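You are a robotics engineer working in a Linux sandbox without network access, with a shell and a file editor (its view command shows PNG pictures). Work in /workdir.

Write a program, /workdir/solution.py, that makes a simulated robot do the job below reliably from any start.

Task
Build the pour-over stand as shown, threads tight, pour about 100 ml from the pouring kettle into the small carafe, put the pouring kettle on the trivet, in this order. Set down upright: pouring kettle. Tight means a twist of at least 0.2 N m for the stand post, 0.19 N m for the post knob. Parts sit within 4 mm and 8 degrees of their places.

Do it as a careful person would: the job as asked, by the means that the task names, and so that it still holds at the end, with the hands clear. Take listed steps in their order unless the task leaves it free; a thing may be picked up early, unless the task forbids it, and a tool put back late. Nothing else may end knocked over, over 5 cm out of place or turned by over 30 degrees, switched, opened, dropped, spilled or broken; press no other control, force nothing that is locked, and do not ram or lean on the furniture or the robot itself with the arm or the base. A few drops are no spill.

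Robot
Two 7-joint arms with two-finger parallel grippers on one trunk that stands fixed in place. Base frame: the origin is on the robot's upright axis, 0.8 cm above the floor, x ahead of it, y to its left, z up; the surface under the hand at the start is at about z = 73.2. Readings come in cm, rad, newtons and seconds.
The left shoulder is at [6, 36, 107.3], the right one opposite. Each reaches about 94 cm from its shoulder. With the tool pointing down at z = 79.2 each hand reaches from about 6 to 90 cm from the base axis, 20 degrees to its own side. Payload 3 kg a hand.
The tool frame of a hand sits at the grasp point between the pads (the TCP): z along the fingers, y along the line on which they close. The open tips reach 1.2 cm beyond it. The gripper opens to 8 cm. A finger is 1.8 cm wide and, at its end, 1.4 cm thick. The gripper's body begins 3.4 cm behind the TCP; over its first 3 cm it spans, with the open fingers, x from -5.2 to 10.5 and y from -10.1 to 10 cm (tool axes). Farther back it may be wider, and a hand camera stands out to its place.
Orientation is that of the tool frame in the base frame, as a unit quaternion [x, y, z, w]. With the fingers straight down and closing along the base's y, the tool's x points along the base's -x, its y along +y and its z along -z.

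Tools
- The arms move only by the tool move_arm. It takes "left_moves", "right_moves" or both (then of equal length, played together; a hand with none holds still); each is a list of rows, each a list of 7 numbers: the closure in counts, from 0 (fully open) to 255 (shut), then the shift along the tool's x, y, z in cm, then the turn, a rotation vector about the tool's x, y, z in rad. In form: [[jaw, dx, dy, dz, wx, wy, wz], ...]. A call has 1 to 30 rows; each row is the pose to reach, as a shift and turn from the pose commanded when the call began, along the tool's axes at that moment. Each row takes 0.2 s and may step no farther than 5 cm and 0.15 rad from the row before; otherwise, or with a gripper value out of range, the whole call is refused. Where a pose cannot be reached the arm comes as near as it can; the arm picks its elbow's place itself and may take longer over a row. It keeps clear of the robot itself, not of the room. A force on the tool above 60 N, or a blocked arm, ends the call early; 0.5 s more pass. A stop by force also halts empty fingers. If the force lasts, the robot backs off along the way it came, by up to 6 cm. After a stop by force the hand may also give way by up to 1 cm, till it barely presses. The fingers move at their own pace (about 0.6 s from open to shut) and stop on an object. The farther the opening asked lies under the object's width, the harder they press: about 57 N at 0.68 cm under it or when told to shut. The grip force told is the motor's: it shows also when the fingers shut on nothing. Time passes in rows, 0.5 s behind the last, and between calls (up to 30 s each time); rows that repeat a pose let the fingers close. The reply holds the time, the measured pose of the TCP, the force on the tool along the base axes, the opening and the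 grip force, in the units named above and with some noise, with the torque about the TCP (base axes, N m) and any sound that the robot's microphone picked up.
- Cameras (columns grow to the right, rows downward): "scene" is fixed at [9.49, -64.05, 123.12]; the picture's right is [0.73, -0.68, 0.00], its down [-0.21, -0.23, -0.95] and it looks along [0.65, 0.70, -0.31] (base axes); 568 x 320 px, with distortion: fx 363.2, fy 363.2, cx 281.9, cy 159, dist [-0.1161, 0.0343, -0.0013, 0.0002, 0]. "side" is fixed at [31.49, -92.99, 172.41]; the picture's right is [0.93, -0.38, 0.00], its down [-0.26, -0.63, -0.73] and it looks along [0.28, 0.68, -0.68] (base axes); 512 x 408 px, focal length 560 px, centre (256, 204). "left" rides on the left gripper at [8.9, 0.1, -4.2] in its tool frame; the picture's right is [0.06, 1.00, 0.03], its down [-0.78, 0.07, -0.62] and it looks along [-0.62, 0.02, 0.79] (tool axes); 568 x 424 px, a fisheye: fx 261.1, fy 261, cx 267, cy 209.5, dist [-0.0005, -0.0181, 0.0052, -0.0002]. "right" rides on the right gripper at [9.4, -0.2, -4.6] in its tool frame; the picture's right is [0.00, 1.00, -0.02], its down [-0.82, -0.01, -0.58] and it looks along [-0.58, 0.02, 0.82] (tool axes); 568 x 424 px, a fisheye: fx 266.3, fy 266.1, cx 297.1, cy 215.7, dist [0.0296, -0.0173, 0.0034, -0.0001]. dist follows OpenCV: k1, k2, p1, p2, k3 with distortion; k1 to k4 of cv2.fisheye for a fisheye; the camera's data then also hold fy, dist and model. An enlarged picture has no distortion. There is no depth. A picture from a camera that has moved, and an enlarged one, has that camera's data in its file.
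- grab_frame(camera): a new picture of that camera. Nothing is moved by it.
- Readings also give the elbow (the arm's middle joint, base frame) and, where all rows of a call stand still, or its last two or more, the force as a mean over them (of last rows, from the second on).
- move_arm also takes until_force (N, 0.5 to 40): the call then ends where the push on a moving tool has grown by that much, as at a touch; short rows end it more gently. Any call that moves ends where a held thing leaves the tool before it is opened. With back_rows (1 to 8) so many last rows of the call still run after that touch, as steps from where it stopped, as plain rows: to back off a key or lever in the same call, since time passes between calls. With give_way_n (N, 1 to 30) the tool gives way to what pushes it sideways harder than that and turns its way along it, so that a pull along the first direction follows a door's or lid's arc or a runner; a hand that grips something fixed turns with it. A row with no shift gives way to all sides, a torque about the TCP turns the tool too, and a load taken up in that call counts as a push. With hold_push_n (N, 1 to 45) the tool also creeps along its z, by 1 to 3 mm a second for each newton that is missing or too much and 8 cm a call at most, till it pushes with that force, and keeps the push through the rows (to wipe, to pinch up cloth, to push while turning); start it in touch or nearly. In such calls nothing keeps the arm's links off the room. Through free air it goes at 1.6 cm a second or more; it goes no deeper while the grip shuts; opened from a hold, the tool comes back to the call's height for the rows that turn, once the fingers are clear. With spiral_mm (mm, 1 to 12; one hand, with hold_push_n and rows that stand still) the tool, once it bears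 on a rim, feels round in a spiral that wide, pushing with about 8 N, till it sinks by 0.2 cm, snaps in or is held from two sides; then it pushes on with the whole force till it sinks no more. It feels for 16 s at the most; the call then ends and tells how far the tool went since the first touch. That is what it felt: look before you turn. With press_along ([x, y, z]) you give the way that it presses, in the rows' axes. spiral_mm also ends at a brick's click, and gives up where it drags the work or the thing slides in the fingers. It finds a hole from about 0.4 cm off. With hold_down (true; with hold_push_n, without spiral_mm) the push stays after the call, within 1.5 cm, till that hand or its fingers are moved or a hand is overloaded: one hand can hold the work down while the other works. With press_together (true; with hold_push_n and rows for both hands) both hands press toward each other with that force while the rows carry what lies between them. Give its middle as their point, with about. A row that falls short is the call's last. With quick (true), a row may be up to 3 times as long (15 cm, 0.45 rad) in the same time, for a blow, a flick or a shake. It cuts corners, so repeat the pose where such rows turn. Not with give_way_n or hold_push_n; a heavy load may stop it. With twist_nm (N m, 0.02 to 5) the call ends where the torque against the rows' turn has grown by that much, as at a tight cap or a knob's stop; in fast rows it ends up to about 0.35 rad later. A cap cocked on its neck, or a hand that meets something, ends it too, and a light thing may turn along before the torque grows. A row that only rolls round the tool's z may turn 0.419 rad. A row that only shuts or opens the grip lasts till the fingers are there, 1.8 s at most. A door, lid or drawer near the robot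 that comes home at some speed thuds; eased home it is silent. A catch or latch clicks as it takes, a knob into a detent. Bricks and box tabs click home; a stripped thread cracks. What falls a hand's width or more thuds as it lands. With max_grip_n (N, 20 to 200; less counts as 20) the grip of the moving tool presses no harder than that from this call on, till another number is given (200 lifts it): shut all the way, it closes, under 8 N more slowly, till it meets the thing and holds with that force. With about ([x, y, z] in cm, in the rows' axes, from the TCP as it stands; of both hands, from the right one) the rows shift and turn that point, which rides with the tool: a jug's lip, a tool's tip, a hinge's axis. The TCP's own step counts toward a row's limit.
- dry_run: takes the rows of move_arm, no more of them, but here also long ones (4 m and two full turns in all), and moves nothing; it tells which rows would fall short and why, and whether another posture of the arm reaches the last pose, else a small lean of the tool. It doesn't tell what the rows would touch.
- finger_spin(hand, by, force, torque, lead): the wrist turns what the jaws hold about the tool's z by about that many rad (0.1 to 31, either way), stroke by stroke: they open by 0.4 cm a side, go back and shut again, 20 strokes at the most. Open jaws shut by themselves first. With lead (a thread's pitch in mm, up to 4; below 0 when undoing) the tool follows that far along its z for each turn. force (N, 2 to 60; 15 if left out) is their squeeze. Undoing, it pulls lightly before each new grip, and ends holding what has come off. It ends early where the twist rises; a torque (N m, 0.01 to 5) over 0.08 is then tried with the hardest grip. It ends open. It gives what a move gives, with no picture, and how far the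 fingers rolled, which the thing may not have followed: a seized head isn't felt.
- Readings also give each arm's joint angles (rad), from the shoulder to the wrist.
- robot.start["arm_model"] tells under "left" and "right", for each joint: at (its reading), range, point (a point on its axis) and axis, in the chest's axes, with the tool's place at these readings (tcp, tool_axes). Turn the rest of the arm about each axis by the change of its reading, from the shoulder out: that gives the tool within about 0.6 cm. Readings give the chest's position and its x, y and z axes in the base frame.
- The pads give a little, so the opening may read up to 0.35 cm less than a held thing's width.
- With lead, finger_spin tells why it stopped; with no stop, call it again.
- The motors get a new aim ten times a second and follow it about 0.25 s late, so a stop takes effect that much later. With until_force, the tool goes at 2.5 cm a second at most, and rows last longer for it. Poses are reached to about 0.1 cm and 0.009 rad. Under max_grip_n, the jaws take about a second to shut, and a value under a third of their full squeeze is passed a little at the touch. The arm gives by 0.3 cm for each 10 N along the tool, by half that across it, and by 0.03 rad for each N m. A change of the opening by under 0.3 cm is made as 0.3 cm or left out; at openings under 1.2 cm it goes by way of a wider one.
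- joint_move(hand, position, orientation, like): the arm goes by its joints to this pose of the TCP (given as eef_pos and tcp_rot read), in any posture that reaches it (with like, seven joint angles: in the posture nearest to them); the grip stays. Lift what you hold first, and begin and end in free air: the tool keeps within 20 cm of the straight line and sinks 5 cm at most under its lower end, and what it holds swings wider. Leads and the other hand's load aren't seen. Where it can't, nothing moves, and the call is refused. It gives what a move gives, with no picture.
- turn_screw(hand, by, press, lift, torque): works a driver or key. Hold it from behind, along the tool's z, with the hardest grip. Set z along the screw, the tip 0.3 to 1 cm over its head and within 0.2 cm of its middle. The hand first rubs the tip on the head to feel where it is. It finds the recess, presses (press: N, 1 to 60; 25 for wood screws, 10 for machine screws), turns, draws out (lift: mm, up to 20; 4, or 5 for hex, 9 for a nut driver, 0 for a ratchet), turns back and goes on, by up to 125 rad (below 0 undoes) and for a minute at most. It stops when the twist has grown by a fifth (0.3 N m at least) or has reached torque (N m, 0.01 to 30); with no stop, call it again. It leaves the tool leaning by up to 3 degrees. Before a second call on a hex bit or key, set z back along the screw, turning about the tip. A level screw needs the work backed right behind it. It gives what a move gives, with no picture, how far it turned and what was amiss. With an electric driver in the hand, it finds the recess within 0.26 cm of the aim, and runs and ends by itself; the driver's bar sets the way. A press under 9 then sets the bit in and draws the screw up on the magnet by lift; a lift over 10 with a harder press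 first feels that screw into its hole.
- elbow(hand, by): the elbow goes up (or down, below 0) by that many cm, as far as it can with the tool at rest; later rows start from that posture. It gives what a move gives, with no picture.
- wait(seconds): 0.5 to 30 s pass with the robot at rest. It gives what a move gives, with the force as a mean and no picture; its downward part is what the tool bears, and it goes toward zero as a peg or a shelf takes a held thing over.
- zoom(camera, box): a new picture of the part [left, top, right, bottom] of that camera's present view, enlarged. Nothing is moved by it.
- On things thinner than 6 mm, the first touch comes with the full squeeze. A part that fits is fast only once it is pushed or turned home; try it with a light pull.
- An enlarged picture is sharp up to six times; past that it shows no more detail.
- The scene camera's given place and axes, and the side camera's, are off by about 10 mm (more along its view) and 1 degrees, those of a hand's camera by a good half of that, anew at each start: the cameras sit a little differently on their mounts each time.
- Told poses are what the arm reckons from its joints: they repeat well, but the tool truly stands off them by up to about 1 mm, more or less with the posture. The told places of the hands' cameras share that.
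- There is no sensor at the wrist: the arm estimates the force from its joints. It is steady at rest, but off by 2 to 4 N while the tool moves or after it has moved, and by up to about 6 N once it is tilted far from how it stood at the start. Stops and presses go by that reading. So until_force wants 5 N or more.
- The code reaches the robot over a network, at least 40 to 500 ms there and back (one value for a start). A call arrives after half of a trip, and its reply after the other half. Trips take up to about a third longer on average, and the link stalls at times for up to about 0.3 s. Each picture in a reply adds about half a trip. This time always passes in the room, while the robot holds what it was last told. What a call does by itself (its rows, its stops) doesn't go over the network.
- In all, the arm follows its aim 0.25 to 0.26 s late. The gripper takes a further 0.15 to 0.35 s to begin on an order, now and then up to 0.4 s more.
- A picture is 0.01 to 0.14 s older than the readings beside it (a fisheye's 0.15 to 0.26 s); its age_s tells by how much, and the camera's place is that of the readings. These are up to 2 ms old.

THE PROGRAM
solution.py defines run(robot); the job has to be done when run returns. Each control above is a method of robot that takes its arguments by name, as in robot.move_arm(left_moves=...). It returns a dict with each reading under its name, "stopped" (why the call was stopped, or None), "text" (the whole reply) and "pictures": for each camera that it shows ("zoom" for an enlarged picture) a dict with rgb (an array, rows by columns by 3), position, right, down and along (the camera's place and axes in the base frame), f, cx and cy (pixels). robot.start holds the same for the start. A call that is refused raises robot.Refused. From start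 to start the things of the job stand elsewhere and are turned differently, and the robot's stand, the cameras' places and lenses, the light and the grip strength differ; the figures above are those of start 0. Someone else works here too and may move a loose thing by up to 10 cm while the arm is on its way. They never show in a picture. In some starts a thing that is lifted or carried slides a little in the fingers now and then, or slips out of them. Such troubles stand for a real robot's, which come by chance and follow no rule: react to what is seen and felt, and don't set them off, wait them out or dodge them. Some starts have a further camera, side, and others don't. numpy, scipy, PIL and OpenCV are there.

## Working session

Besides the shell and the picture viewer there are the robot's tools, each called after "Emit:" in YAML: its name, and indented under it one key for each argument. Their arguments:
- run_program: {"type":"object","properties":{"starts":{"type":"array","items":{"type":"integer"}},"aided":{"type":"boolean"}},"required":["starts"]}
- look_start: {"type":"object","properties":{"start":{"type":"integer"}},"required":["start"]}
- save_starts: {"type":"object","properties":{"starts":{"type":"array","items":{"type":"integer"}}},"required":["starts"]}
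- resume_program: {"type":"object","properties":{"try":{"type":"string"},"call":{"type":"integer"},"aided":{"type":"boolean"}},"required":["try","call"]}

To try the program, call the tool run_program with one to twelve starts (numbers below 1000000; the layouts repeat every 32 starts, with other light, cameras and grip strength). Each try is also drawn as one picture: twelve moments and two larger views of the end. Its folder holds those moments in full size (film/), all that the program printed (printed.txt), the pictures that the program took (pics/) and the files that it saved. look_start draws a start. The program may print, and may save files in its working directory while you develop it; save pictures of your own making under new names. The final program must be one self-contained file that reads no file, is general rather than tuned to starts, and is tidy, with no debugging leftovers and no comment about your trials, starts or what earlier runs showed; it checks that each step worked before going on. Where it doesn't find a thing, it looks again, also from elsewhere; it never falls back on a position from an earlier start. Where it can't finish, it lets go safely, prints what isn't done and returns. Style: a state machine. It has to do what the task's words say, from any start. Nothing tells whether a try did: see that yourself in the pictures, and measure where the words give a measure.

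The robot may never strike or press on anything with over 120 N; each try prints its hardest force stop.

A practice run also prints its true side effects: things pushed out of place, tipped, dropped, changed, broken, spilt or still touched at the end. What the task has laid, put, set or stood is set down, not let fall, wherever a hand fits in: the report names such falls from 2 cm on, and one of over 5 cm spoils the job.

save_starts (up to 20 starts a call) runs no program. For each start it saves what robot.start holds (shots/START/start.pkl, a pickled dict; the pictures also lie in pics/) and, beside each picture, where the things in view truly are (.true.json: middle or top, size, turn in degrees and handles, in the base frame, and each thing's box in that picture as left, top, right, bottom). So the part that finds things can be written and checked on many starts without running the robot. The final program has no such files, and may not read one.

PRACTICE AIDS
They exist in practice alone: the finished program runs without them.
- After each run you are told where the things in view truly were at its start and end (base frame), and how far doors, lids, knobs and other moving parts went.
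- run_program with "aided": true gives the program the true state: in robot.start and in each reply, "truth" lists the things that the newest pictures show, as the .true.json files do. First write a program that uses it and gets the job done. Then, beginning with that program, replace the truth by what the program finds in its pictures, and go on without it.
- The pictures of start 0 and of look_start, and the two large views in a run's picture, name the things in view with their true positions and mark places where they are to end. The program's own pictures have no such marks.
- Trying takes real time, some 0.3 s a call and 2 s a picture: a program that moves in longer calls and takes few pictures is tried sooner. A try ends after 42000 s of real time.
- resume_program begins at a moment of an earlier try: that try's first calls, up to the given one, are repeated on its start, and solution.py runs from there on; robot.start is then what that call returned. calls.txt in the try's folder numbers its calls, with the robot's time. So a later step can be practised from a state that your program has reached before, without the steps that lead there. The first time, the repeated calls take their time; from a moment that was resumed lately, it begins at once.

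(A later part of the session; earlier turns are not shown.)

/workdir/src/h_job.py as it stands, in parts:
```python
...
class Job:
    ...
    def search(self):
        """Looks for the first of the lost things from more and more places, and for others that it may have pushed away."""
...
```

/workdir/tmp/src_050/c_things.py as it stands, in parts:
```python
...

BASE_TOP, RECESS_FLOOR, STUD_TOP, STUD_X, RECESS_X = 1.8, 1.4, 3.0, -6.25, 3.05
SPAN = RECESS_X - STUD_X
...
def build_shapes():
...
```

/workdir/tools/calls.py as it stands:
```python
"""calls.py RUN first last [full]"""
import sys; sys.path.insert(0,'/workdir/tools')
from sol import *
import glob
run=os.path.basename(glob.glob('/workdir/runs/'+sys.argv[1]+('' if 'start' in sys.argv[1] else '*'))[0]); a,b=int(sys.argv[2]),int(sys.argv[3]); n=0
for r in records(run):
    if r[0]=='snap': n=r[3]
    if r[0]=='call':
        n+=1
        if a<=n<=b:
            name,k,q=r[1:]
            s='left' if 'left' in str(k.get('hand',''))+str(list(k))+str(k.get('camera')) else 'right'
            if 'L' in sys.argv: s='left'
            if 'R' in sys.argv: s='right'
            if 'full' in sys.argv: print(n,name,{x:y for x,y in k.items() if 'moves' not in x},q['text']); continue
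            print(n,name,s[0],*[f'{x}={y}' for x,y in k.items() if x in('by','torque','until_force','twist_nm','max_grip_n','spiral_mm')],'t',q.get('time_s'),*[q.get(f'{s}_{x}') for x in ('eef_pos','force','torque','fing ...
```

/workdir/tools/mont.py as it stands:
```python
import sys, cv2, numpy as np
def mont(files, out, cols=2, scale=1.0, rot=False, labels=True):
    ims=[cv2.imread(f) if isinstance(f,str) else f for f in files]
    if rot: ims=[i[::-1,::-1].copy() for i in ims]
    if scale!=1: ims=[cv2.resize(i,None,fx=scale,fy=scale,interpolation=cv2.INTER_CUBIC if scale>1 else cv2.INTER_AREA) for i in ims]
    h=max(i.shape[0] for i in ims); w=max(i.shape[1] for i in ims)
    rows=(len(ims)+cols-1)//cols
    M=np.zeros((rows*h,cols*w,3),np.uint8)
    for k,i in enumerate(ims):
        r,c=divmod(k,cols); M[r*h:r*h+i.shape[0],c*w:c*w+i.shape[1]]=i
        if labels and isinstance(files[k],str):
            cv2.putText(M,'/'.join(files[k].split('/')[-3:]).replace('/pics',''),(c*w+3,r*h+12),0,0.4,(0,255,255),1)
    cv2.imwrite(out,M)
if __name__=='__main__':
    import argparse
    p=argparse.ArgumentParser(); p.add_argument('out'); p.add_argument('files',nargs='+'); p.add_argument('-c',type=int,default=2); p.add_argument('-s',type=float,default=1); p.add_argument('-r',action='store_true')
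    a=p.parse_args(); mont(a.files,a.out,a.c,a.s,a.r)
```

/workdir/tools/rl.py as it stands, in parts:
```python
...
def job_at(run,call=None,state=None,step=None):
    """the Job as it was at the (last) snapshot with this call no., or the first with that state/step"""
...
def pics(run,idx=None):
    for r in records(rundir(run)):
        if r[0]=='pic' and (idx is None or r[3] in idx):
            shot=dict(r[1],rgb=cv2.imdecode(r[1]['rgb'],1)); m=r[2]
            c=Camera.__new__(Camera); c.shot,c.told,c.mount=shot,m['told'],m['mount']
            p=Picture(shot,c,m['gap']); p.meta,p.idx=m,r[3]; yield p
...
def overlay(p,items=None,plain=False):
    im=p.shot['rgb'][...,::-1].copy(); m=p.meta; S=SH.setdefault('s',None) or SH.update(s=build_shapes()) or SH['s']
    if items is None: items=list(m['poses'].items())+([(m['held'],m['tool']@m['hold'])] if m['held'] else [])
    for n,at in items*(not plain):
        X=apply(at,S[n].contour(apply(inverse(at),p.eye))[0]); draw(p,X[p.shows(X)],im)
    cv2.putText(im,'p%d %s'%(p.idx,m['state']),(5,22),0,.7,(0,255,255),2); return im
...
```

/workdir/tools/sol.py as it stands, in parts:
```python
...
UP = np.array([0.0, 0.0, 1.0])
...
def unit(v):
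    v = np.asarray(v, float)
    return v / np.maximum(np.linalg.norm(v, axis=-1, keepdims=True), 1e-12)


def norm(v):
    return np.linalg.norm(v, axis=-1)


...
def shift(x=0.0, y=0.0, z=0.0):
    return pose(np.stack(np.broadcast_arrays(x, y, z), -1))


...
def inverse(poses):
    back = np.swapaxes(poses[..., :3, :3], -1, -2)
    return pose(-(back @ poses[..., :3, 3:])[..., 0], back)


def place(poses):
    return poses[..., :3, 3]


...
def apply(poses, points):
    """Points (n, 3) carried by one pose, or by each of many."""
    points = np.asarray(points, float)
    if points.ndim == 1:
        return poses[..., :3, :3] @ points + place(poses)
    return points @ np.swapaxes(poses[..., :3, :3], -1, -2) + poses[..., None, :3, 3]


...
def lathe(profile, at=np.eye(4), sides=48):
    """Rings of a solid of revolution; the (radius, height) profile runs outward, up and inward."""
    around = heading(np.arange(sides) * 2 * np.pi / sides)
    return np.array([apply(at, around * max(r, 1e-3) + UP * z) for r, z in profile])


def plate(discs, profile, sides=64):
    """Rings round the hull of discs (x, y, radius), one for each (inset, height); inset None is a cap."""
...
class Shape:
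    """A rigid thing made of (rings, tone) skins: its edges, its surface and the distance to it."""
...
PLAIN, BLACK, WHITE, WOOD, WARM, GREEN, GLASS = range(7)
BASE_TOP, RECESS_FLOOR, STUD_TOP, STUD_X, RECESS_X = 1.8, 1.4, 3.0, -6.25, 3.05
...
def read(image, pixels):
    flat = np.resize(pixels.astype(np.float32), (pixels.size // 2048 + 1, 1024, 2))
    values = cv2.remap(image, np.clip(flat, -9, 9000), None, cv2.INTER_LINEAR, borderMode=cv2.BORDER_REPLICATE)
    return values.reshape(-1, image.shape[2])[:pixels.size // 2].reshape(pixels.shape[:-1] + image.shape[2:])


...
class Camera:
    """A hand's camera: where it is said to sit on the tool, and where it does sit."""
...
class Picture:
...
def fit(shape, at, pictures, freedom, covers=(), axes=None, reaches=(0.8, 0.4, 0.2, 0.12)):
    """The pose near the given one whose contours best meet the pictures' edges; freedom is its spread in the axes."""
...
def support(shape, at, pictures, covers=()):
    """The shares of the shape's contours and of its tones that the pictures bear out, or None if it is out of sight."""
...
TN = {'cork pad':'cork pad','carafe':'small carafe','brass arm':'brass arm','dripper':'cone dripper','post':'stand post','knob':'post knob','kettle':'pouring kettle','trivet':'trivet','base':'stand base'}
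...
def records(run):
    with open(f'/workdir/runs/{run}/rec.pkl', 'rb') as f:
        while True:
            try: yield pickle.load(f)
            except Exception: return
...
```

```bash
cd /workdir && awk '/^PLAN \[.post/,0' runs/051_start42/log.txt | cut -c1-170; grep -B6 -A4 "stops so far" runs/051_start37/log.txt | head -30 | cut -c1-200
```

```text
PLAN ['post'] left  call 113 t 213.0 cpu 26 cost 0.8
PICK ['post'] left via call 113 t 213.0 cpu 31 cost 10.5
    measure p44 post by=[ 0.03 -0.09 -0.36] like=1.46 err=[ 0.05 -0.16 -0.22]
    measure p45 post by=[0.   0.01 0.1 ] like=1.47 err=[ 0.04 -0.15 -0.26]
LIFT ['post'] left via call 123 t 238.1 cpu 32 cost 10.5
    ! move_arm  stopped in row 9 (left hand): the held thing left the tool; the commanded pose is now the measured one {}
Trouble in LIFT: the left hand did not arrive: stopped in row 9 (left hand): the held thing left the tool; the commanded pose is now the measured one
RECOVER ['post'] left via call 124 t 240.7 cpu 32 cost 10.5
    ! move_arm   {'heard': 'thud'}
SEARCH ['post'] left via call 125 t 242.6 cpu 32 cost 10.5
Trouble in SEARCH: no free way was found for the left arm
RECOVER ['post'] left via call 126 t 244.5 cpu 33 cost 0.8
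SEARCH ['post'] left via call 127 t 247.3 cpu 33 cost 0.8
Trouble in SEARCH: no free way was found for the left arm
RECOVER ['post'] left via call 128 t 249.1 cpu 34 cost 0.8
SEARCH ['post'] left via call 129 t 251.6 cpu 34 cost 0.8
Trouble in SEARCH: no free way was found for the left arm
RECOVER ['post'] left via call 130 t 253.4 cpu 35 cost 0.8
SEARCH ['post'] left via call 131 t 256.8 cpu 35 cost 0.8
Trouble in SEARCH: no free way was found for the left arm
poured 0 cpu 36
    measure p79 base by=[-0.02  0.02  0.  ] like=1.51 err=[-0.12 -0.13 -0.27]
    check p79 post off=[ 0.01 -0.15  0.  ] rot=[-0.06 -0.02  0.  ] like=1.42 err=[-0.1  -0.05 -0.32]
PLAN ['brass arm'] left  call 255 t 535.2 cpu 52 cost 0.8
PICK ['brass arm'] left  call 255 t 535.2 cpu 53 cost 1.7
    measure p81 brass arm by=[ 0.02  0.02 -0.  ] like=1.33 err=[-0.04 -0.09 -0.27]
    measure p82 brass arm by=[ 0.03 -0.02 -0.  ] like=1.29 err=[ 0.01 -0.1  -0.27]
    ! move_arm  stopped in row 11 (left hand): the force on the tool passed its limit at 60 N (the readings are from after the stop); the commande {'stops so far': '1, the hardest at 60 N'}
    ! move_arm   {'stops so far': '1, the hardest at 60 N'}
LIFT ['brass arm'] left  call 265 t 553.9 cpu 53 cost 1.7
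    ! move_arm   {'stops so far': '1, the hardest at 60 N'}
    hold p83 brass arm by=[ 0.01 -0.   -0.04] rot=[ 0.01 -0.54  0.26] like=1.31 err=[ 0.03 -0.08 -0.22]
CARRY ['brass arm'] left  call 267 t 556.6 cpu 54 cost 1.7
    ! joint_move   {'stops so far': '1, the hardest at 60 N'}
    ! joint_move   {'stops so far': '1, the hardest at 60 N'}
    ! move_arm   {'stops so far': '1, the hardest at 60 N'}
AIM ['brass arm'] left  call 270 t 563.2 cpu 54 cost 0.8
    hold p84 brass arm by=[-0.    0.   -0.03] rot=[ 0.02  5.4  -1.04] like=1.17 err=[-0.05 -0.14 -0.17]
    measure p86 base by=[0.04 0.01 0.  ] like=1.41 err=[-0.08 -0.11 -0.27]
    measure p86 post by=[ 0.01 -0.21 -0.  ] like=1.45 err=[-0.07 -0.1  -0.32]
    ! move_arm   {'stops so far': '1, the hardest at 60 N'}
    hold p87 brass arm by=[ 0.01 -0.   -0.  ] rot=[ 0.02 -0.52 -0.03] like=1.31 err=[-0.02 -0.13 -0.15]
    aim p87 miss=[-0.03  0.01]
SEAT ['brass arm'] left  call 275 t 568.8 cpu 55 cost 0.8
    ! move_arm   {'stops so far': '1, the hardest at 60 N'}
    ! move_arm  stopped in row 19 (left hand): the force on the tool changed by as much as was asked; the commanded pose now lies on the row's lin {'stops so far': '1, the hardest at 60 N'}
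    seat p87 high=0.03
RELEASE ['brass arm'] left  call 277 t 580.1 cpu 55 cost 0.8
    ! move_arm   {'stops so far': '1, the hardest at 60 N'}
    ! move_arm   {'stops so far': '1, the hardest at 60 N'}
CHECK ['brass arm'] left  call 279 t 584.9 cpu 55 cost 0.8
```

```bash
cd /workdir/tools && python calls.py 051_start42 120 127 L | cut -c1-200; python rl.py 051:42 43,44,45 3 0.8; ls ../runs/051_start42/film; python - <<'EOF'
from rl import *
for r in records('051_start42'):
    if r[0]=='call' and r[1]=='move_arm' and 236<r[3]['time_s']<243: print(r[3]['time_s'],r[3]['left_grasp_force'],r[3]['left_finger_gap'])
job=job_at('051:42',call=123); print(inverse(job.hand.hold), job.hand.tool)
EOF
```

```text
120 move_arm l until_force=8 t 232.2 [53.28, 40.63, 79.13] [-0.4, -0.8, 0.3] [-0.05, -0.29, 0.17] 3.57 
121 zoom l t None None None None None 
122 move_arm l until_force=8 t 236.5 [53.25, 40.5, 75.68] [-1.3, -0.7, 2.9] [-0.07, -0.32, 0.26] 3.57 
123 move_arm l max_grip_n=200.0 t 238.1 [53.25, 40.49, 75.68] [-1.9, -1.4, 4.6] [-0.16, -0.39, 0.22] 2.05 
124 move_arm l t 240.7 [53.28, 40.5, 79.72] [-2.0, -0.1, 1.3] [-0.2, -0.4, 0.1] 0.0 stopped in row 9 (left hand): the held t
125 move_arm l max_grip_n=200 t 242.6 [53.29, 40.5, 79.71] [-2.0, 0.0, 1.3] [-0.21, -0.41, 0.09] 3.61 
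126 move_arm l max_grip_n=200 t 244.5 [53.29, 40.5, 79.71] [-1.9, -0.1, 1.2] [-0.2, -0.4, 0.09] 7.94 
127 move_arm l max_grip_n=200 t 247.3 [53.29, 40.5, 79.71] [-2.0, -0.1, 1.2] [-0.21, -0.41, 0.09] 3.57 
00_0s.png
01_17s.png
02_35s.png
03_53s.png
04_82s.png
05_101s.png
06_113s.png
07_138s.png
08_164s.png
09_193s.png
10_232s.png
11_259s.png
236.5 0.1 3.57
238.1 66.9 2.05
240.7 51.0 0.0
242.6 0.1 3.61
[[-0.01  0.    1.   -0.42]
 [ 0.   -1.    0.    0.  ]
 [ 1.    0.    0.01  6.54]
 [ 0.    0.    0.    1.  ]] [[-0.66  0.75  0.02 53.25]
 [ 0.75  0.66 -0.03 40.49]
 [-0.04 -0.   -1.   75.68]
 [ 0.    0.    0.    1.  ]]
```

View /workdir/tmp/a.png

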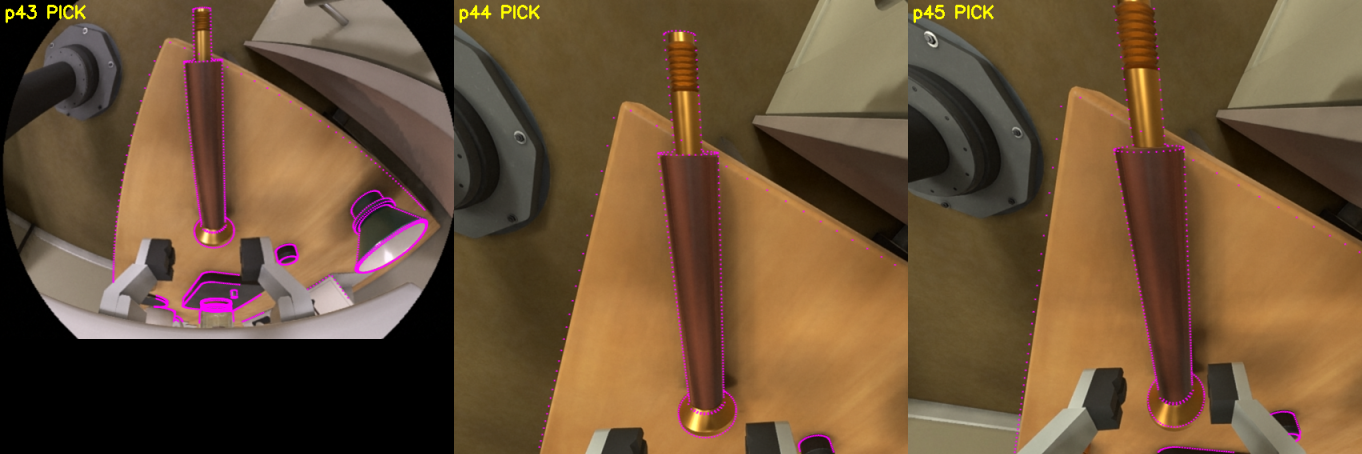

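```bash
cd /workdir && for f in runs/04[67]_*/log.txt runs/05[01]_*/log.txt; do echo -n "$(echo $f | cut -c6-16) $(grep -m1 'measure.* base' $f | sed 's/.*err=//')  $(grep -m1 'measure.* cork' $f | sed 's/.*err=//') "; awk '/^SEAT/{s=$2; via=($0~/via/)} /^    seat/{ if(!via && (s~/drip|kett/)) printf "%s ", substr($3,6)} END{print ""}' $f; done; cd tools; python calls.py 051_start37 262 266 L | cut -c1-200
```

```text
046_start0/ [ 0.24 -0.09  0.01]  [-0.16 -0.04  0.01] -0.06 0.03 
046_start1/ [ 0.05  0.08 -0.08]  [ 0.05 -0.02 -0.08] 2.27 0.11 
046_start2/ [ 0.    0.02 -0.07]  [-0.02  0.03 -0.07] -0.0 0.01 
046_start4/ [ 0.   -0.08 -0.09]  [-0.04 -0.21 -0.09] 2.2 0.17 
046_start5/ [ 0.08  0.06 -0.21]  [ 0.04  0.02 -0.21] 
046_start6/ [-0.02  0.09 -0.1 ]  [ 0.03  0.03 -0.1 ] 
046_start8/ [-0.13  0.16 -0.04]  [-0.04  0.01 -0.04] -0.05 -0.16 
046_start9/ [-0.06  0.1  -0.14]  [-0.05  0.02 -0.14] 0.08 0.5 
047_start10 [-0.03 -0.08  0.1 ]  [-0.03 -0.03  0.1 ] -0.08 -0.06 
047_start11 [ 0.11 -0.02 -0.17]  [ 0.06  0.04 -0.17] 0.16 0.18 
047_start12 [ 0.08 -0.05 -0.2 ]  [ 0.1  -0.02 -0.2 ] 
047_start13 [ 0.01 -0.01 -0.13]  [ 0.11  0.05 -0.13] 
047_start14 [-0.07  0.04 -0.15]  [ 0.01 -0.06 -0.15] 0.12 
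047_start15 [-0.   -0.   -0.23]  [ 0.03  0.06 -0.23] 
047_start3/ [ 0.1  -0.   -0.15]  [ 0.06 -0.02 -0.15] 0.13 0.18 
047_start5/ [ 0.09  0.06 -0.23]  [ 0.08  0.02 -0.23] 0.17 0.08 
047_start6/ [-0.03  0.09 -0.08]  [ 0.02  0.01 -0.08] 0.07 0.1 
047_start7/ [ 0.08  0.   -0.14]  [-0.01  0.02 -0.14] 
047_start8/ [-0.13  0.17 -0.01]  [-0.05  0.02 -0.01] -0.06 -0.1 
050_start0/ [ 0.25 -0.07 -0.  ]  [-0.15 -0.03 -0.  ] -0.03 0.08 
050_start1/ [ 0.09  0.07 -0.1 ]  [ 0.06 -0.   -0.1 ] 2.11 0.2 
050_start12 [ 0.06 -0.03 -0.2 ]  [ 0.12 -0.03 -0.2 ] 0.17 0.19 
050_start14 [-0.02 -0.03 -0.14]  [ 0.01 -0.06 -0.14] 0.1 0.2 
050_start15 [ 0.04  0.02 -0.25]  [ 0.04  0.05 -0.25] 0.12 0.19 
050_start2/ [-0.04 -0.02 -0.08]  [ 0.05  0.06 -0.08] -0.05 0.08 
050_start4/ [ 0.03 -0.08 -0.1 ]  [-0.06 -0.22 -0.1 ] 0.07 0.1 
050_start7/ [ 0.1  -0.03 -0.14]  [-0.01  0.   -0.14] 0.19 0.2 
051_start35 [ 0.05 -0.05 -0.12]  [ 0.03 -0.   -0.12] 0.05 0.3 
051_start37 [ 0.06 -0.07 -0.27]  [ 0.01 -0.07 -0.27] 0.16 0.18 
051_start38 [-0.11  0.1  -0.23]  [-0.07 -0.02 -0.23] 0.19 0.1 
051_start40 [0.02 0.01 0.07]  [ 0.13 -0.06  0.07] 0.01 0.09 
051_start41 [ 0.01  0.03 -0.1 ]  [ 0.02 -0.   -0.1 ] 0.1 0.36 
051_start42 [-0.04  0.02  0.02]  [0.   0.04 0.02] 
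051_start43 [ 0.05 -0.14  0.02]  [-0.05  0.02  0.02] 1.76 0.05 
051_start45 [ 0.05  0.1  -0.3 ]  [ 0.12  0.11 -0.3 ] 0.18 0.25 
262 move_arm l until_force=8 t 548.6 [54.8, 12.58, 79.79] [-1.9, 1.1, -1.7] [0.08, -0.14, 0.51] 4.21 
263 zoom l t None None None None None 
264 move_arm l until_force=8 t 552.4 [54.85, 12.48, 76.43] [0.5, -0.2, -1.5] [0.16, 0.36, 0.31] 4.21 stopped in row 11 (left hand): the force
265 move_arm l max_grip_n=200.0 t 553.9 [54.84, 12.48, 76.43] [0.0, 0.2, -0.9] [-0.02, 0.36, 0.3] 2.55 
266 move_arm l t 556.6 [54.89, 12.53, 80.42] [-0.6, 1.2, -4.1] [-0.03, 0.05, 0.15] 2.55 
```

```bash
cd /workdir && cat src/d_vision.py
```

```text
from c_things import *


# ---------------------------------------------------------------- pictures

OPPONENT = np.array([[1 / 3, 1 / 3, 1 / 3], [1, -1, 0], [0.5, 0.5, -1]], np.float32)


def camera_pose(shot):
    return frame(shot["position"], shot["along"], shot["right"])


def through_lens(shot, points):
    """Pixels of points given in the camera's frame."""
    flat = points[..., :2] / np.maximum(points[..., 2:], 1e-3)
    if shot.get("model") == "fisheye":
        radius = norm(points[..., :2]) + 1e-9
        angle = np.arctan2(radius, points[..., 2])
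        flat = points[..., :2] * (angle * np.polyval([*shot["dist"][::-1], 1], angle ** 2) / radius)[..., None]
    return flat * [shot["f"], shot.get("fy", shot["f"])] + [shot["cx"], shot["cy"]]


def read(image, pixels):
    flat = np.resize(pixels.astype(np.float32), (pixels.size // 2048 + 1, 1024, 2))
    values = cv2.remap(image, np.clip(flat, -9, 9000), None, cv2.INTER_LINEAR, borderMode=cv2.BORDER_REPLICATE)
    return values.reshape(-1, image.shape[2])[:pixels.size // 2].reshape(pixels.shape[:-1] + image.shape[2:])


def ramp(value, zero, one):
    return np.clip((value - zero) / (one - zero), 0, 1)


class Camera:
    """A hand's camera: where it is said to sit on the tool, and where it does sit."""

    def __init__(self, shot, tool):
        self.shot = shot
        self.told = self.mount = inverse(tool) @ camera_pose(shot)

    def box(self, tool, points):
        """The square part of the view that holds the points, or None if they are out of view."""
        pixels = through_lens(self.shot, apply(inverse(tool @ self.mount), points))
        size = self.shot["rgb"].shape[1::-1]
        low, high = np.clip(pixels.min(0), 0, size), np.clip(pixels.max(0), 0, size)
        return [int(v) for v in (*low, *high)] if min(high - low) > 8 else None


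class Picture:
    def __init__(self, shot, camera, gap):
        self.shot, self.camera, self.gap, self.made = shot, camera, gap, {}
        self.tool, self.table_colour = camera_pose(shot) @ inverse(camera.told), None

    @property
    def eye(self):
        return place(self.tool @ self.camera.mount)

    def project(self, points):
        return through_lens(self.shot, apply(inverse(self.tool @ self.camera.mount), points))

    def pixel(self, points):
        """The size of a pixel at these points."""
        local = apply(inverse(self.tool @ self.camera.mount), points)
        far = norm(local) if self.shot.get("model") else np.maximum(local[..., 2], 0.6 * norm(local))
        return np.median(far) / self.shot["f"]

    def holds(self, points):
        pixels = self.project(points)
        return np.all((pixels > 2) & (pixels < np.array(self.shot["rgb"].shape[1::-1]) - 3), -1)

    def shows(self, points):
        """Which points lie in the picture and not behind the hand's own body or fingers."""
        eye = place(self.camera.mount)
        ray = apply(inverse(self.tool), points) - eye
        seen = self.holds(points) & (unit(ray) @ self.camera.mount[:3, 2] > 0.52)
        for x in (1.05, 0, -1.05):
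            share = (x - eye[0]) / np.minimum(ray[..., 0], -1e-6)
            out, z = abs(eye[1] + ray[..., 1] * share) - self.gap / 2, eye[2] + ray[..., 2] * share
            finger = (out > ramp(z, -0.8, -1.0) - 0.12) & (out < 1.4 + 1.1 * ramp(z, -0.4, -2.1))
            seen &= (share > 1) | (z > 1.3) | ((z > -3.0) & ~finger)
        return seen

    def colours(self, blur):
        """Lightness, redness and yellowness on a log scale, blurred by about that many pixels."""
        key = "colours", round(2 * np.log2(max(blur, 0.7)))
        if key not in self.made:
            logs = np.log(self.shot["rgb"].astype(np.float32) + 20) @ OPPONENT.T
            self.made[key] = cv2.GaussianBlur(logs, (0, 0), 2 ** (key[1] / 2))
        return self.made[key]

    def edge_field(self, width):
        """The way that edges run, as a vector of the doubled angle, spread over about that many pixels."""
        key = "edges", round(2 * np.log2(max(width, 1)))
        if key not in self.made:
            width = 2 ** (key[1] / 2)
            dy, dx = np.gradient(self.colours(width / 4), axis=(0, 1))
            tensor = np.stack([(dx * dx - dy * dy).sum(-1), (2 * dx * dy).sum(-1), (dx * dx + dy * dy).sum(-1)], -1)
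            tensor = cv2.GaussianBlur(tensor / np.sqrt(tensor[..., 2:] + 1e-6), (0, 0), width / 1.6)
            self.made[key] = tensor[..., :2] / (tensor[..., 2:] + 0.04 / width)
        return self.made[key]

    def edginess(self, points, tangents, slack):
        """From -1 to 1, how much the picture has edges along the tangents within the slack (cm) of the points."""
        pixels = self.project(points)
        run = unit(self.project(points + 0.1 * tangents) - pixels)
        field = read(self.edge_field(slack / self.pixel(points)), pixels)
        return field[..., 0] * (run[..., 1] ** 2 - run[..., 0] ** 2) - 2 * field[..., 1] * run[..., 0] * run[..., 1]

    def match(self, points, tangents, reach):
        """For contour points: the way across, how far that way the best edge lies, and how clear it is."""
        across = unit(np.cross(points - self.eye, tangents))
        along = unit(np.cross(across, points - self.eye))
        pixel = self.pixel(points)
        reach = max(reach, 2.5 * pixel)
        step = reach / 7
        offsets = np.arange(-9, 10) * step
        blur = max(0.7, 0.5 * step / pixel)
        strips = points + along * np.array([-2, 0, 2])[:, None, None, None] * blur * pixel + across * offsets[:, None, None]
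        colours = read(self.colours(blur), self.project(strips))
        jump = norm(np.gradient(colours.mean(0), axis=0)) * 2.5 * blur * pixel / step
        drift = norm(colours[2] - colours[0]) * 0.6
        clarity = jump ** 2 / (jump ** 2 + 6 * drift ** 2 + 0.035 ** 2)
        peak = (jump[1:-1] > jump[:-2]) & (jump[1:-1] >= jump[2:])
        merit = (clarity * np.sqrt(jump) * np.exp(-(offsets[:, None] / reach) ** 2))[1:-1] * peak
        best, each = merit.argmax(0) + 1, np.arange(len(points))
        before, top, after = (jump[best + k, each] for k in (-1, 0, 1))
        offset = offsets[best] + step * np.clip(0.5 * (after - before) / (2 * top - before - after + 1e-9), -0.5, 0.5)
        return across, offset, clarity[best, each] * peak.any(0)

    def gauge(self, spots):
        """Notes how the table looks, from spots of which a good part are bare. Tones are judged against that."""
        colours = read(self.colours(1), self.project(spots[self.shows(spots)]))
        if len(colours) < 20:
            colours = self.colours(1).reshape(-1, 3)
        self.table_colour = np.median(colours[colours[:, 2] >= np.median(colours[:, 2])], 0)

    def tones(self, points):
        """From 0 to 1, how much the colour at each point is of each tone."""
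        light, red, yellow = np.moveaxis(read(self.colours(0.12 / self.pixel(points)), self.project(points)), -1, 0)
        table = self.table_colour
        light, pale = light - table[0], ramp(yellow / table[2], 0.8, 0.55)
        return np.stack([0 * light, ramp(light, 0.0, -0.25) * pale, ramp(light, -0.25, 0.1) * pale,
                         ramp(light, -0.05, -0.3) * ramp(red - table[1], -0.05, 0.05) * ramp(yellow / table[2], 0.25, 0.45),
                         ramp(light, -0.7, -0.4) * (1 - pale), ramp(red, 0.02, -0.1),
                         ramp(yellow / table[2], 0.97, 0.85) * ramp(light, -0.6, -0.35) * ramp(light, 0.35, 0.2)], -1)


# ---------------------------------------------------------------- fitting shapes to pictures

def in_sight(picture, points, covers):
    seen = picture.shows(points)
    for shape, at in covers:
        back = inverse(at)
        seen[seen] = ~shape.hides(apply(back, points[seen] + 0.7 * unit(picture.eye - points[seen])), apply(back, picture.eye))
    return seen


def sight_edges(picture, shape, at, reach, covers):
    """The shape's contour points in sight, with the way across, the offset and clarity of their edges, and weights."""
    points, tangents, weight = shape.contour(apply(inverse(at), picture.eye))
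    points, tangents = apply(at, points), tangents @ at[:3, :3].T
    weight = weight * norm(np.cross(unit(points - picture.eye), tangents))
    seen = in_sight(picture, points, covers)
    if seen.sum() < 8:
        return None
    return points[seen], *picture.match(points[seen], tangents[seen], reach), weight[seen]


def levers(points, across, axes):
    """How a small shift and turn in the given frame moves the points across their edges."""
    points, across = apply(inverse(axes), points), across @ axes[:3, :3]
    return np.concatenate([across, np.cross(points, across)], -1)


def nudge(change):
    return pose(change[:3]) @ turn(*change[3:])


def robust_solve(rows, spread_of, so_far):
    """The change that best explains the (levers, offsets, weights, tolerance) rows, within the given spreads."""
    lever, offset, weight, tolerance = (np.concatenate(v) for v in zip(*rows))
    stiffness, change = 1 / np.maximum(spread_of, 1e-5) ** 2, np.zeros(len(so_far))
    for widen in (2, 1.5, 1, 1, 1):
        trust = weight / (1 + ((offset - lever @ change) / (widen * tolerance)) ** 2) ** 2
        change = np.linalg.solve(lever.T @ (lever * trust[:, None]) + np.diag(stiffness),
                                 lever.T @ (trust * offset) - stiffness * so_far)
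    return change


def fit(shape, at, pictures, freedom, covers=(), axes=None, reaches=(0.8, 0.4, 0.2, 0.12)):
    """The pose near the given one whose contours best meet the pictures' edges; freedom is its spread in the axes."""
    axes, moved = pose(apply(at, shape.middle)) if axes is None else axes, np.zeros(6)
    relative = inverse(axes) @ at
    for reach in reaches:
        rows = []
        for picture in pictures:
            if edges := sight_edges(picture, shape, axes @ relative, reach, covers):
                points, across, offset, clarity, weight = edges
                pixel = picture.pixel(points)
                rows.append((levers(points, across, axes), offset, weight * clarity / (0.1 + pixel) ** 2,
                             np.full(len(points), max(0.5 * reach, pixel))))
        if rows:
            change = robust_solve(rows, np.array(freedom), moved)
            axes, moved = axes @ nudge(change), moved + change
    return axes @ relative


def likeliest(shape, poses, offsets, pictures, count):
    """Of the poses, each shifted by the best of the offsets, those whose contours meet the most edges."""
    scores = np.zeros((len(poses), len(offsets)))
    for score, at in zip(scores, poses):
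        for picture in pictures:
            points, tangents, weight = shape.contour(apply(inverse(at), picture.eye))
            points, tangents = apply(at, points), tangents @ at[:3, :3].T
            seen = np.flatnonzero(picture.shows(points))[::len(points) // 200 + 1]
            if len(seen) > 8:
                score += picture.edginess(points[seen] + offsets[:, None], tangents[seen], 0.3) @ weight[seen] / weight[seen].sum()
    best = np.argsort(-scores.max(1))[:count]
    return pose(offsets[scores[best].argmax(1)]) @ poses[best]


def support(shape, at, pictures, covers=()):
    """The shares of the shape's contours and of its tones that the pictures bear out, or None if it is out of sight."""
    met, whole, toned = 0, 0, []
    for picture in pictures:
        if edges := sight_edges(picture, shape, at, 0.2, covers):
            points, _, offset, clarity, weight = edges
            met += weight @ (ramp(clarity, 0.15, 0.65) * ramp(abs(offset) - picture.pixel(points), 0.14, 0.04))
            whole += weight.sum()
        if edges and picture.table_colour is not None:
            points, tones = shape.patches(apply(inverse(at), picture.eye))
            points = apply(at, points)
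            seen = in_sight(picture, points, covers)
            if seen.any():
                toned.extend(picture.tones(points[seen])[np.arange(seen.sum()), tones[seen]])
    return (met / whole, np.mean(toned or 1)) if whole else None


def calibrate(finger_pictures, shape=None, at=None, pictures=()):
    """Sets the cameras' mounts by the look of their own fingers and of one thing, and gives that thing's pose."""
    cameras = list(dict.fromkeys(picture.camera for picture in finger_pictures))
    spreads = np.concatenate([[1, 1, 1, 0.02, 0.02, 0.02] * len(cameras), [3, 3, 3, 0, 0, 0.2]])

    def row(picture, points, across, offset, weight, tolerance, of_thing=0):
        lever, first = np.zeros((len(points), len(spreads))), 6 * cameras.index(picture.camera)
        lever[:, first:first + 6], lever[:, -6:] = -levers(points, across, picture.tool), of_thing
        return lever, offset, weight, np.full(len(points), tolerance)

    for reach in (0.2, 0.15, 0.1, 0.07, 0.07):
        rows = []
        for picture in finger_pictures:
            points, tangents, _ = finger_wire(picture.gap).edges
            points, tangents = apply(picture.tool, points), tangents @ picture.tool[:3, :3].T
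            across, offset, clarity = picture.match(points, tangents, reach)
            rows.append(row(picture, points, across, offset, clarity * picture.holds(points) / 0.03 ** 2, 0.5 * reach))
        for picture in pictures:
            if edges := sight_edges(picture, shape, at, 4 * reach, ()):
                points, across, offset, clarity, weight = edges
                rows.append(row(picture, points, across, offset, weight * clarity / 0.3 ** 2, 2 * reach,
                                levers(points, across, at)))
        change = robust_solve(rows, spreads, 0 * spreads).reshape(-1, 6)
        for camera, its_change in zip(cameras, change):
            camera.mount = nudge(its_change) @ camera.mount
        at = at if shape is None else at @ nudge(change[-1])
    return at


def rough_mount(finger_pictures):
    """Shifts a camera's mount till its fingers lie about where its pictures show them."""
    shifts = np.mgrid[-1.5:1.6:0.25, -1.2:1.3:0.12, -1.5:1.6:0.12].reshape(3, -1).T
    score = 0
    for picture in finger_pictures:
        points, tangents, _ = (v[::3] for v in finger_wire(picture.gap).edges)
        held = picture.holds(apply(picture.tool, points))
        score += picture.edginess(apply(picture.tool, points[held] - shifts[:, None]),
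                                  tangents[held] @ picture.tool[:3, :3].T, 0.14).sum(1)
    camera = finger_pictures[0].camera
    camera.mount = pose(shifts[np.argmax(score)]) @ camera.mount


class Sweep:
    """Looks for shapes all over a part of the table, by maps of edges and tones at each height."""

    def __init__(self, pictures, low, high, floor, step=0.4, slack=0.5):
        self.pictures, self.step, self.slack, self.levels = pictures, step, slack, {}
        self.grid = np.moveaxis(np.mgrid[low[0]:high[0]:step, low[1]:high[1]:step, floor:floor + 1:2][..., 0], 0, -1)

    def level(self, height):
        if height not in self.levels:
            points, total, count = self.grid + UP * height, np.zeros(self.grid.shape[:2] + (9,)), 0.3
            for picture in self.pictures:
                seen = picture.shows(points)
                if seen.any():
                    ways = [picture.edginess(points[seen], heading(k * np.pi / 4), self.slack) for k in range(4)]
                    total[seen] += np.c_[(ways[0] - ways[2]) / 2, (ways[1] - ways[3]) / 2, picture.tones(points[seen])]
                    count += seen[..., None]
            self.levels[height] = np.moveaxis(total / count, -1, 0).astype(np.float32)
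        return self.levels[height]

    def _gather(self, points, channels, weights):
        total = np.zeros(self.grid.shape[:2], np.float32)
        for point, channel, weight in zip(points, channels, weights):
            i, j = np.round(point[:2] / self.step).astype(int)
            source = self.level(round(point[2]))[channel, max(i, 0):i if i < 0 else None, max(j, 0):j if j < 0 else None]
            total[max(-i, 0):-i if i > 0 else None, max(-j, 0):-j if j > 0 else None] += np.float32(weight) * source
        return total

    def find(self, shape, rest, yaws, count):
        """The likeliest poses of a shape that lies as in the rest pose, turned by one of the yaws."""
        above = apply(inverse(rest), UP * 300)
        points, tangents, weight = shape.contour(above)
        some = np.searchsorted(np.cumsum(weight), (np.arange(70) + 0.5) / 70 * weight.sum())
        spots, tones = shape.patches(above)
        few = slice(None, None, len(spots) // 30 + 1)
        scores = []
        for at in turn(z=yaws) @ rest:
            run = tangents[some] @ at[:3, :3].T
            score = self._gather(np.tile(apply(at, points[some]), (2, 1)), np.repeat([0, 1], 70),
                                 np.r_[run[:, 0] ** 2 - run[:, 1] ** 2, 2 * run[:, 0] * run[:, 1]] / 70)
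            if len(spots):
                score *= 0.3 + self._gather(apply(at, spots[few]), tones[few] + 2, np.ones(30)) / len(spots[few])
            scores.append(score)
        scores = np.array(scores)
        best = np.argpartition(-scores, 2000, None)[:2000]
        found = []
        for k, i, j in zip(*np.unravel_index(best[np.argsort(-scores.flat[best])], scores.shape)):
            if len(found) < count and all(norm(self.grid[i, j] - p) > 2 or abs(wrap(yaws[k] - y)) > 0.6 for p, y in found):
                found.append((self.grid[i, j], yaws[k]))
        return [pose(p) @ turn(z=y) @ rest for p, y in found]


def water_levels(now, empty):
    """Compares two (picture, carafe's pose). Tells whether the floor has turned blue with water, and gives volumes (ml)
    with how well the far edge of a calm surface shows at each as the topmost change."""
    heights = np.arange(0.35, 8, 0.04)
    radii = np.interp(heights, *np.transpose(CARAFE_INSIDE[-2::-1])[::-1])

    def edges_and_floor(picture, carafe):
        away = place(carafe) - picture.eye
        ways = heading(np.arctan2(away[1], away[0]) + np.linspace(-1, 1, 31))
        arcs = place(carafe) + UP * heights[:, None, None] + ways * radii[:, None, None]
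        disc = place(carafe) + UP * heights[0] + np.r_[ways, -ways] * np.linspace(0.5, 1.7, 4)[:, None, None]
        colours = picture.colours(0.04 / picture.pixel(arcs))
        under, over, floor = (read(colours, picture.project(points)) for points in (arcs - 0.11 * UP, arcs + 0.11 * UP, disc))
        return under - over, np.median(floor, (0, 1)) - np.median(over[heights > 5], (0, 1))

    (edges, floor), (old_edges, old_floor) = edges_and_floor(*now), edges_and_floor(*empty)
    light, red, yellow = np.moveaxis(edges - old_edges, -1, 0)
    change = 0.6 * abs(light) - red - yellow - 0.3 * ndimage.maximum_filter1d(norm(old_edges), 5, 0)
    merit = ndimage.gaussian_filter1d((0.7 * ramp(change, 0.02, 0.09) + 0.3 * ramp(change, 0.02, 0.4)).mean(1), 1.5)
    higher = np.r_[np.maximum.accumulate(merit[::-1])[::-1][10:], np.zeros(10)]
    return sum((old_floor - floor)[1:]) > 0.065, np.cumsum(np.pi * radii ** 2 * 0.04), merit - higher
```

```bash
cd /workdir; for s in 35 40 43; do grep -A4 "^AIM \['cork\|^AIM \['post'\] [a-z]*  call" runs/051_start$s/log.txt | grep "base"; done; cd tools; python - <<'EOF'
from rl import *
import re
ims=[]
for s in (35,40,43):
    t=open(f'/workdir/runs/051_start{s}/log.txt').read(); i=int(re.search(r'measure p(\d+) base',t).group(1))
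    ims+=[overlay(p,[('base',[r[2]['at'] for r in records(f'051_start{s}') if r[0]=='dev' and r[1]=='measure' and r[3]==i][0])]) for p in pics(f'051:{s}',[i])]
mont(ims,'/workdir/tmp/a.png',3,1.0)
EOF
```

```text
    measure p22 base by=[ 0.02  0.03 -0.  ] like=1.4 err=[ 0.05 -0.05 -0.12]
    measure p56 base by=[ 0.04 -0.12 -0.  ] like=1.42 err=[-0.03 -0.1  -0.12]
    measure p22 base by=[ 0.   -0.08 -0.  ] like=1.21 err=[0.02 0.01 0.07]
    measure p48 base by=[ 0.   -0.04 -0.  ] like=1.48 err=[ 0.09 -0.07  0.07]
    measure p29 base by=[-0.02 -0.13  0.  ] like=1.27 err=[ 0.05 -0.14  0.02]
    measure p56 base by=[-0.03 -0.11 -0.  ] like=1.4 err=[-0.01 -0.06  0.02]
```

View /workdir/tmp/a.png

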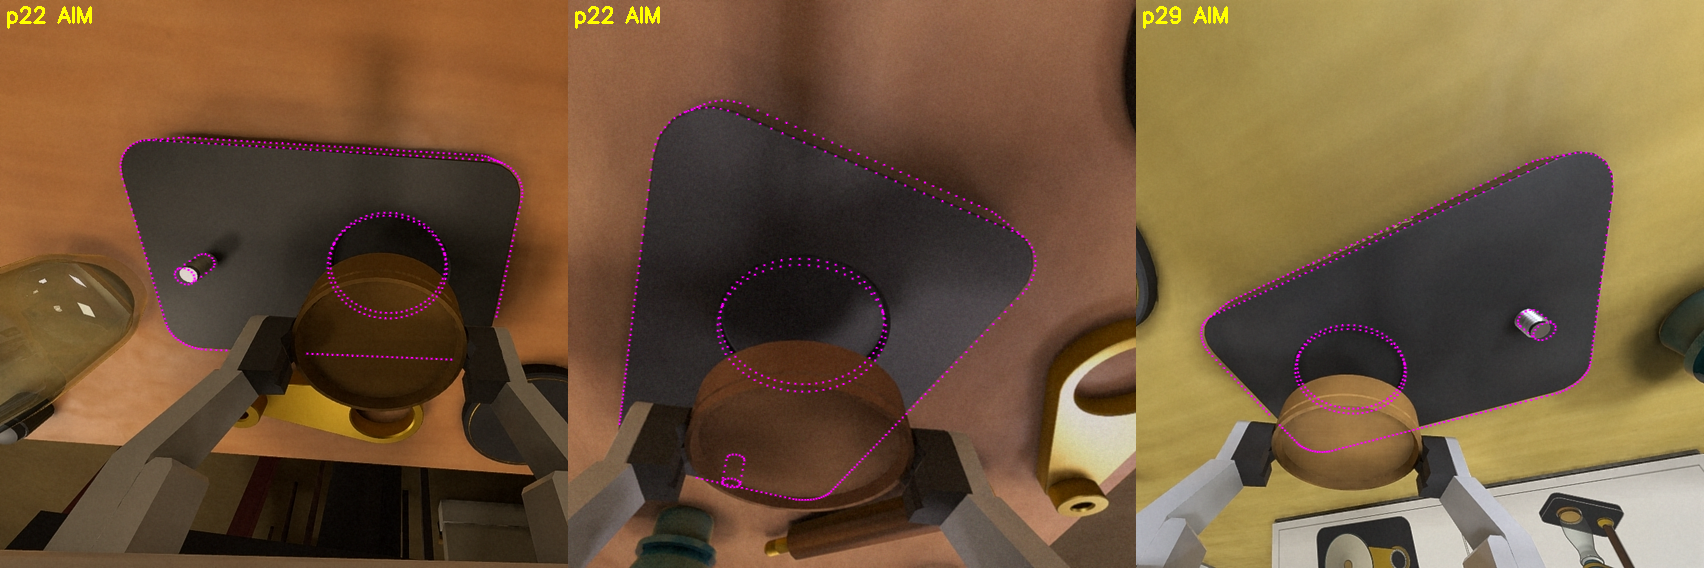

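```bash
cd /workdir/tools && cat > studfit.py <<'EOF'
from rl import *
corners = [(x, y, 1.8) for x in (-7.45, 7.45) for y in (-4.2, 4.2)]
P=Shape((plate(corners, [(None, 0), (0, 0), (0, BASE_TOP - 0.06),(None,BASE_TOP)]),BLACK))
St=Shape((lathe([(0.47, BASE_TOP), (0.45, STUD_TOP), (0, STUD_TOP)], shift(-6.15), 24), PLAIN),fine=0.05)
out=[];E=[]
for d in sorted(glob.glob('/workdir/runs/05[01]_*')):
    last=None
    for r in records(os.path.basename(d)):
        if r[0]=='pic':
            last=r
            if 'post' in r[2]['built'] or r[2]['state']=='SCREW': break
        if r[0]=='dev' and r[1]=='measure' and r[2]['name']=='base' and 'stand base' in last[2]['truth']:
            shot=dict(last[1],rgb=cv2.imdecode(last[1]['rgb'],1)); m=last[2]
            c=Camera.__new__(Camera); c.shot,c.told,c.mount=shot,m['told'],m['mount']; p=Picture(shot,c,m['gap'])
            T=np.array(m['truth']['stand base']['centre']); at=r[2]['at'].copy(); at[2,3]=T[2]-1.5
            at=fit(P,at,[p],(2,2,0,0,0,.2))
            E.append(at[:3,:3].T@(apply(at,[0,0,1.5])-T))
            s=fit(St,at,[p],(1,1,0,0,0,0),reaches=(0.3,0.15,0.08)); su=support(St,s,[p])
            if su and su[0]>0.7: out.append(place(inverse(at)@s))
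out=np.array(out); print(len(out),np.median(out,0)+[-6.15,0,0],out.std(0)); E=np.array(E); print(np.median(E,0),E.std(0))
EOF
python studfit.py
```

```text
51 [-5.99 -0.02  0.  ] [0.08 0.09 0.  ]
[-0.01 -0.   -0.  ] [0.11 0.09 0.  ]
```

```bash
cd /workdir && sed -i 's/= 1.8, 1.4, 3.0, -6.25, 3.05/= 1.8, 1.4, 3.0, -6.04, 3.25/' src/c_things.py && cd tools && cat > errstat.py <<'EOF'
"""errstat.py GLOB: mean/sd of vision errors per (tag,name,state), in camera-heading axes (x = level direction from the thing to the eye) and in the thing's axes"""
from rl import *
from collections import defaultdict
S=build_shapes(); A=defaultdict(list)
for d in sorted(glob.glob(f'/workdir/runs/{sys.argv[1]}_*')):
    for r in records(os.path.basename(d)):
        if r[0]=='pic': last=r
        if r[0]=='dev' and r[1] in('measure','hold'):
            m=last[2]; n=r[2]['name']; t=m['truth'].get(TN[n]); at=r[2]['at']
            if t is None or abs(at[2,2])<0.9: continue
            e=apply(at,S[n].middle)-t['centre']; u=unit((np.array(last[1]['position'])-t['centre'])*[1,1,0])
            if norm(e)<0.8: A[r[1],n,m['state']].append(np.r_[e@u,e@np.cross(UP,u),e[2],(at[:3,:3].T@e)[:2]])
for k,v in sorted(A.items()):
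    if len(v)>6: print(' '.join(k).ljust(26),str(len(v)).ljust(4),np.mean(v,0),np.std(v,0)[:3])
EOF
python errstat.py '05[01]'
```

```text
hold brass arm AIM         35   [-0.01  0.01 -0.12  0.02  0.  ] [0.06 0.04 0.06]
hold brass arm LIFT        17   [ 0.01  0.01 -0.12  0.01  0.02] [0.08 0.04 0.09]
hold carafe AIM            44   [-0.03  0.   -0.1  -0.    0.03] [0.07 0.06 0.07]
hold carafe LIFT           17   [-0.06  0.01 -0.11 -0.    0.03] [0.08 0.05 0.06]
hold cork pad AIM          41   [-0.01  0.02 -0.16 -0.02 -0.01] [0.09 0.06 0.1 ]
hold cork pad LIFT         17   [ 0.04  0.01 -0.09  0.01 -0.02] [0.08 0.05 0.06]
hold cork pad SEAT         10   [ 0.01  0.04 -0.14 -0.   -0.05] [0.09 0.09 0.09]
hold dripper AIM           53   [-0.11  0.01 -0.13  0.12 -0.06] [0.08 0.11 0.06]
hold dripper LIFT          21   [-0.15  0.01 -0.14  0.13 -0.06] [0.07 0.1  0.06]
hold kettle AIM            32   [ 0.09 -0.01 -0.07 -0.1  -0.03] [0.09 0.08 0.09]
hold kettle LIFT           16   [ 0.12 -0.01 -0.06 -0.13 -0.03] [0.05 0.09 0.13]
hold kettle PLAN           15   [ 0.11 -0.02 -0.03 -0.11 -0.03] [0.1  0.07 0.11]
hold kettle POUR           165  [ 0.11 -0.05 -0.01 -0.12 -0.03] [0.09 0.09 0.11]
hold knob AIM              46   [-0.02  0.01 -0.12 -0.01 -0.  ] [0.08 0.04 0.06]
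hold knob LIFT             19   [-0.02  0.01 -0.12 -0.02 -0.01] [0.1  0.05 0.07]
hold post AIM              76   [-0.11 -0.   -0.16  0.09 -0.02] [0.1  0.05 0.14]
hold post LIFT             15   [-0.02 -0.01 -0.19  0.02 -0.01] [0.06 0.04 0.1 ]
hold post SEAT             7    [-0.08  0.03 -0.11  0.05  0.01] [0.05 0.03 0.24]
measure base AIM           92   [-0.03  0.02 -0.13  0.03  0.01] [0.07 0.08 0.11]
measure base CHECK         91   [-0.03  0.03 -0.13  0.04  0.01] [0.09 0.08 0.11]
measure base POUR          15   [-0.21  0.08 -0.13  0.13  0.12] [0.13 0.12 0.1 ]
measure base SCREW         424  [-0.05  0.01 -0.13  0.03 -0.01] [0.07 0.06 0.11]
measure brass arm AIM      15   [ 0.04  0.01 -0.04  0.03  0.01] [0.08 0.06 0.11]
measure brass arm PICK     36   [-0.03  0.02 -0.13  0.03  0.01] [0.09 0.05 0.1 ]
measure carafe PICK        34   [-0.05  0.01 -0.14  0.01  0.05] [0.09 0.05 0.08]
measure cork pad AIM       16   [ 0.06  0.04 -0.12  0.03  0.03] [0.08 0.08 0.11]
measure cork pad PICK      36   [ 0.03  0.01 -0.11  0.03 -0.02] [0.08 0.07 0.1 ]
measure dripper PICK       42   [-0.11  0.02 -0.2   0.08 -0.08] [0.09 0.07 0.09]
measure kettle PICK        32   [ 0.03  0.03 -0.22 -0.08 -0.05] [0.09 0.13 0.11]
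measure knob PICK          40   [-0.03 -0.   -0.13 -0.01 -0.01] [0.1  0.05 0.1 ]
measure post AIM           30   [-0.05  0.01 -0.14  0.01 -0.01] [0.06 0.05 0.09]
measure post PICK          32   [-0.04  0.   -0.13  0.01 -0.  ] [0.06 0.06 0.08]
measure trivet AIM         15   [-0.02  0.03 -0.13  0.01  0.04] [0.09 0.07 0.1 ]
measure trivet CHECK       15   [-0.09  0.03 -0.13  0.    0.07] [0.09 0.07 0.1 ]
```

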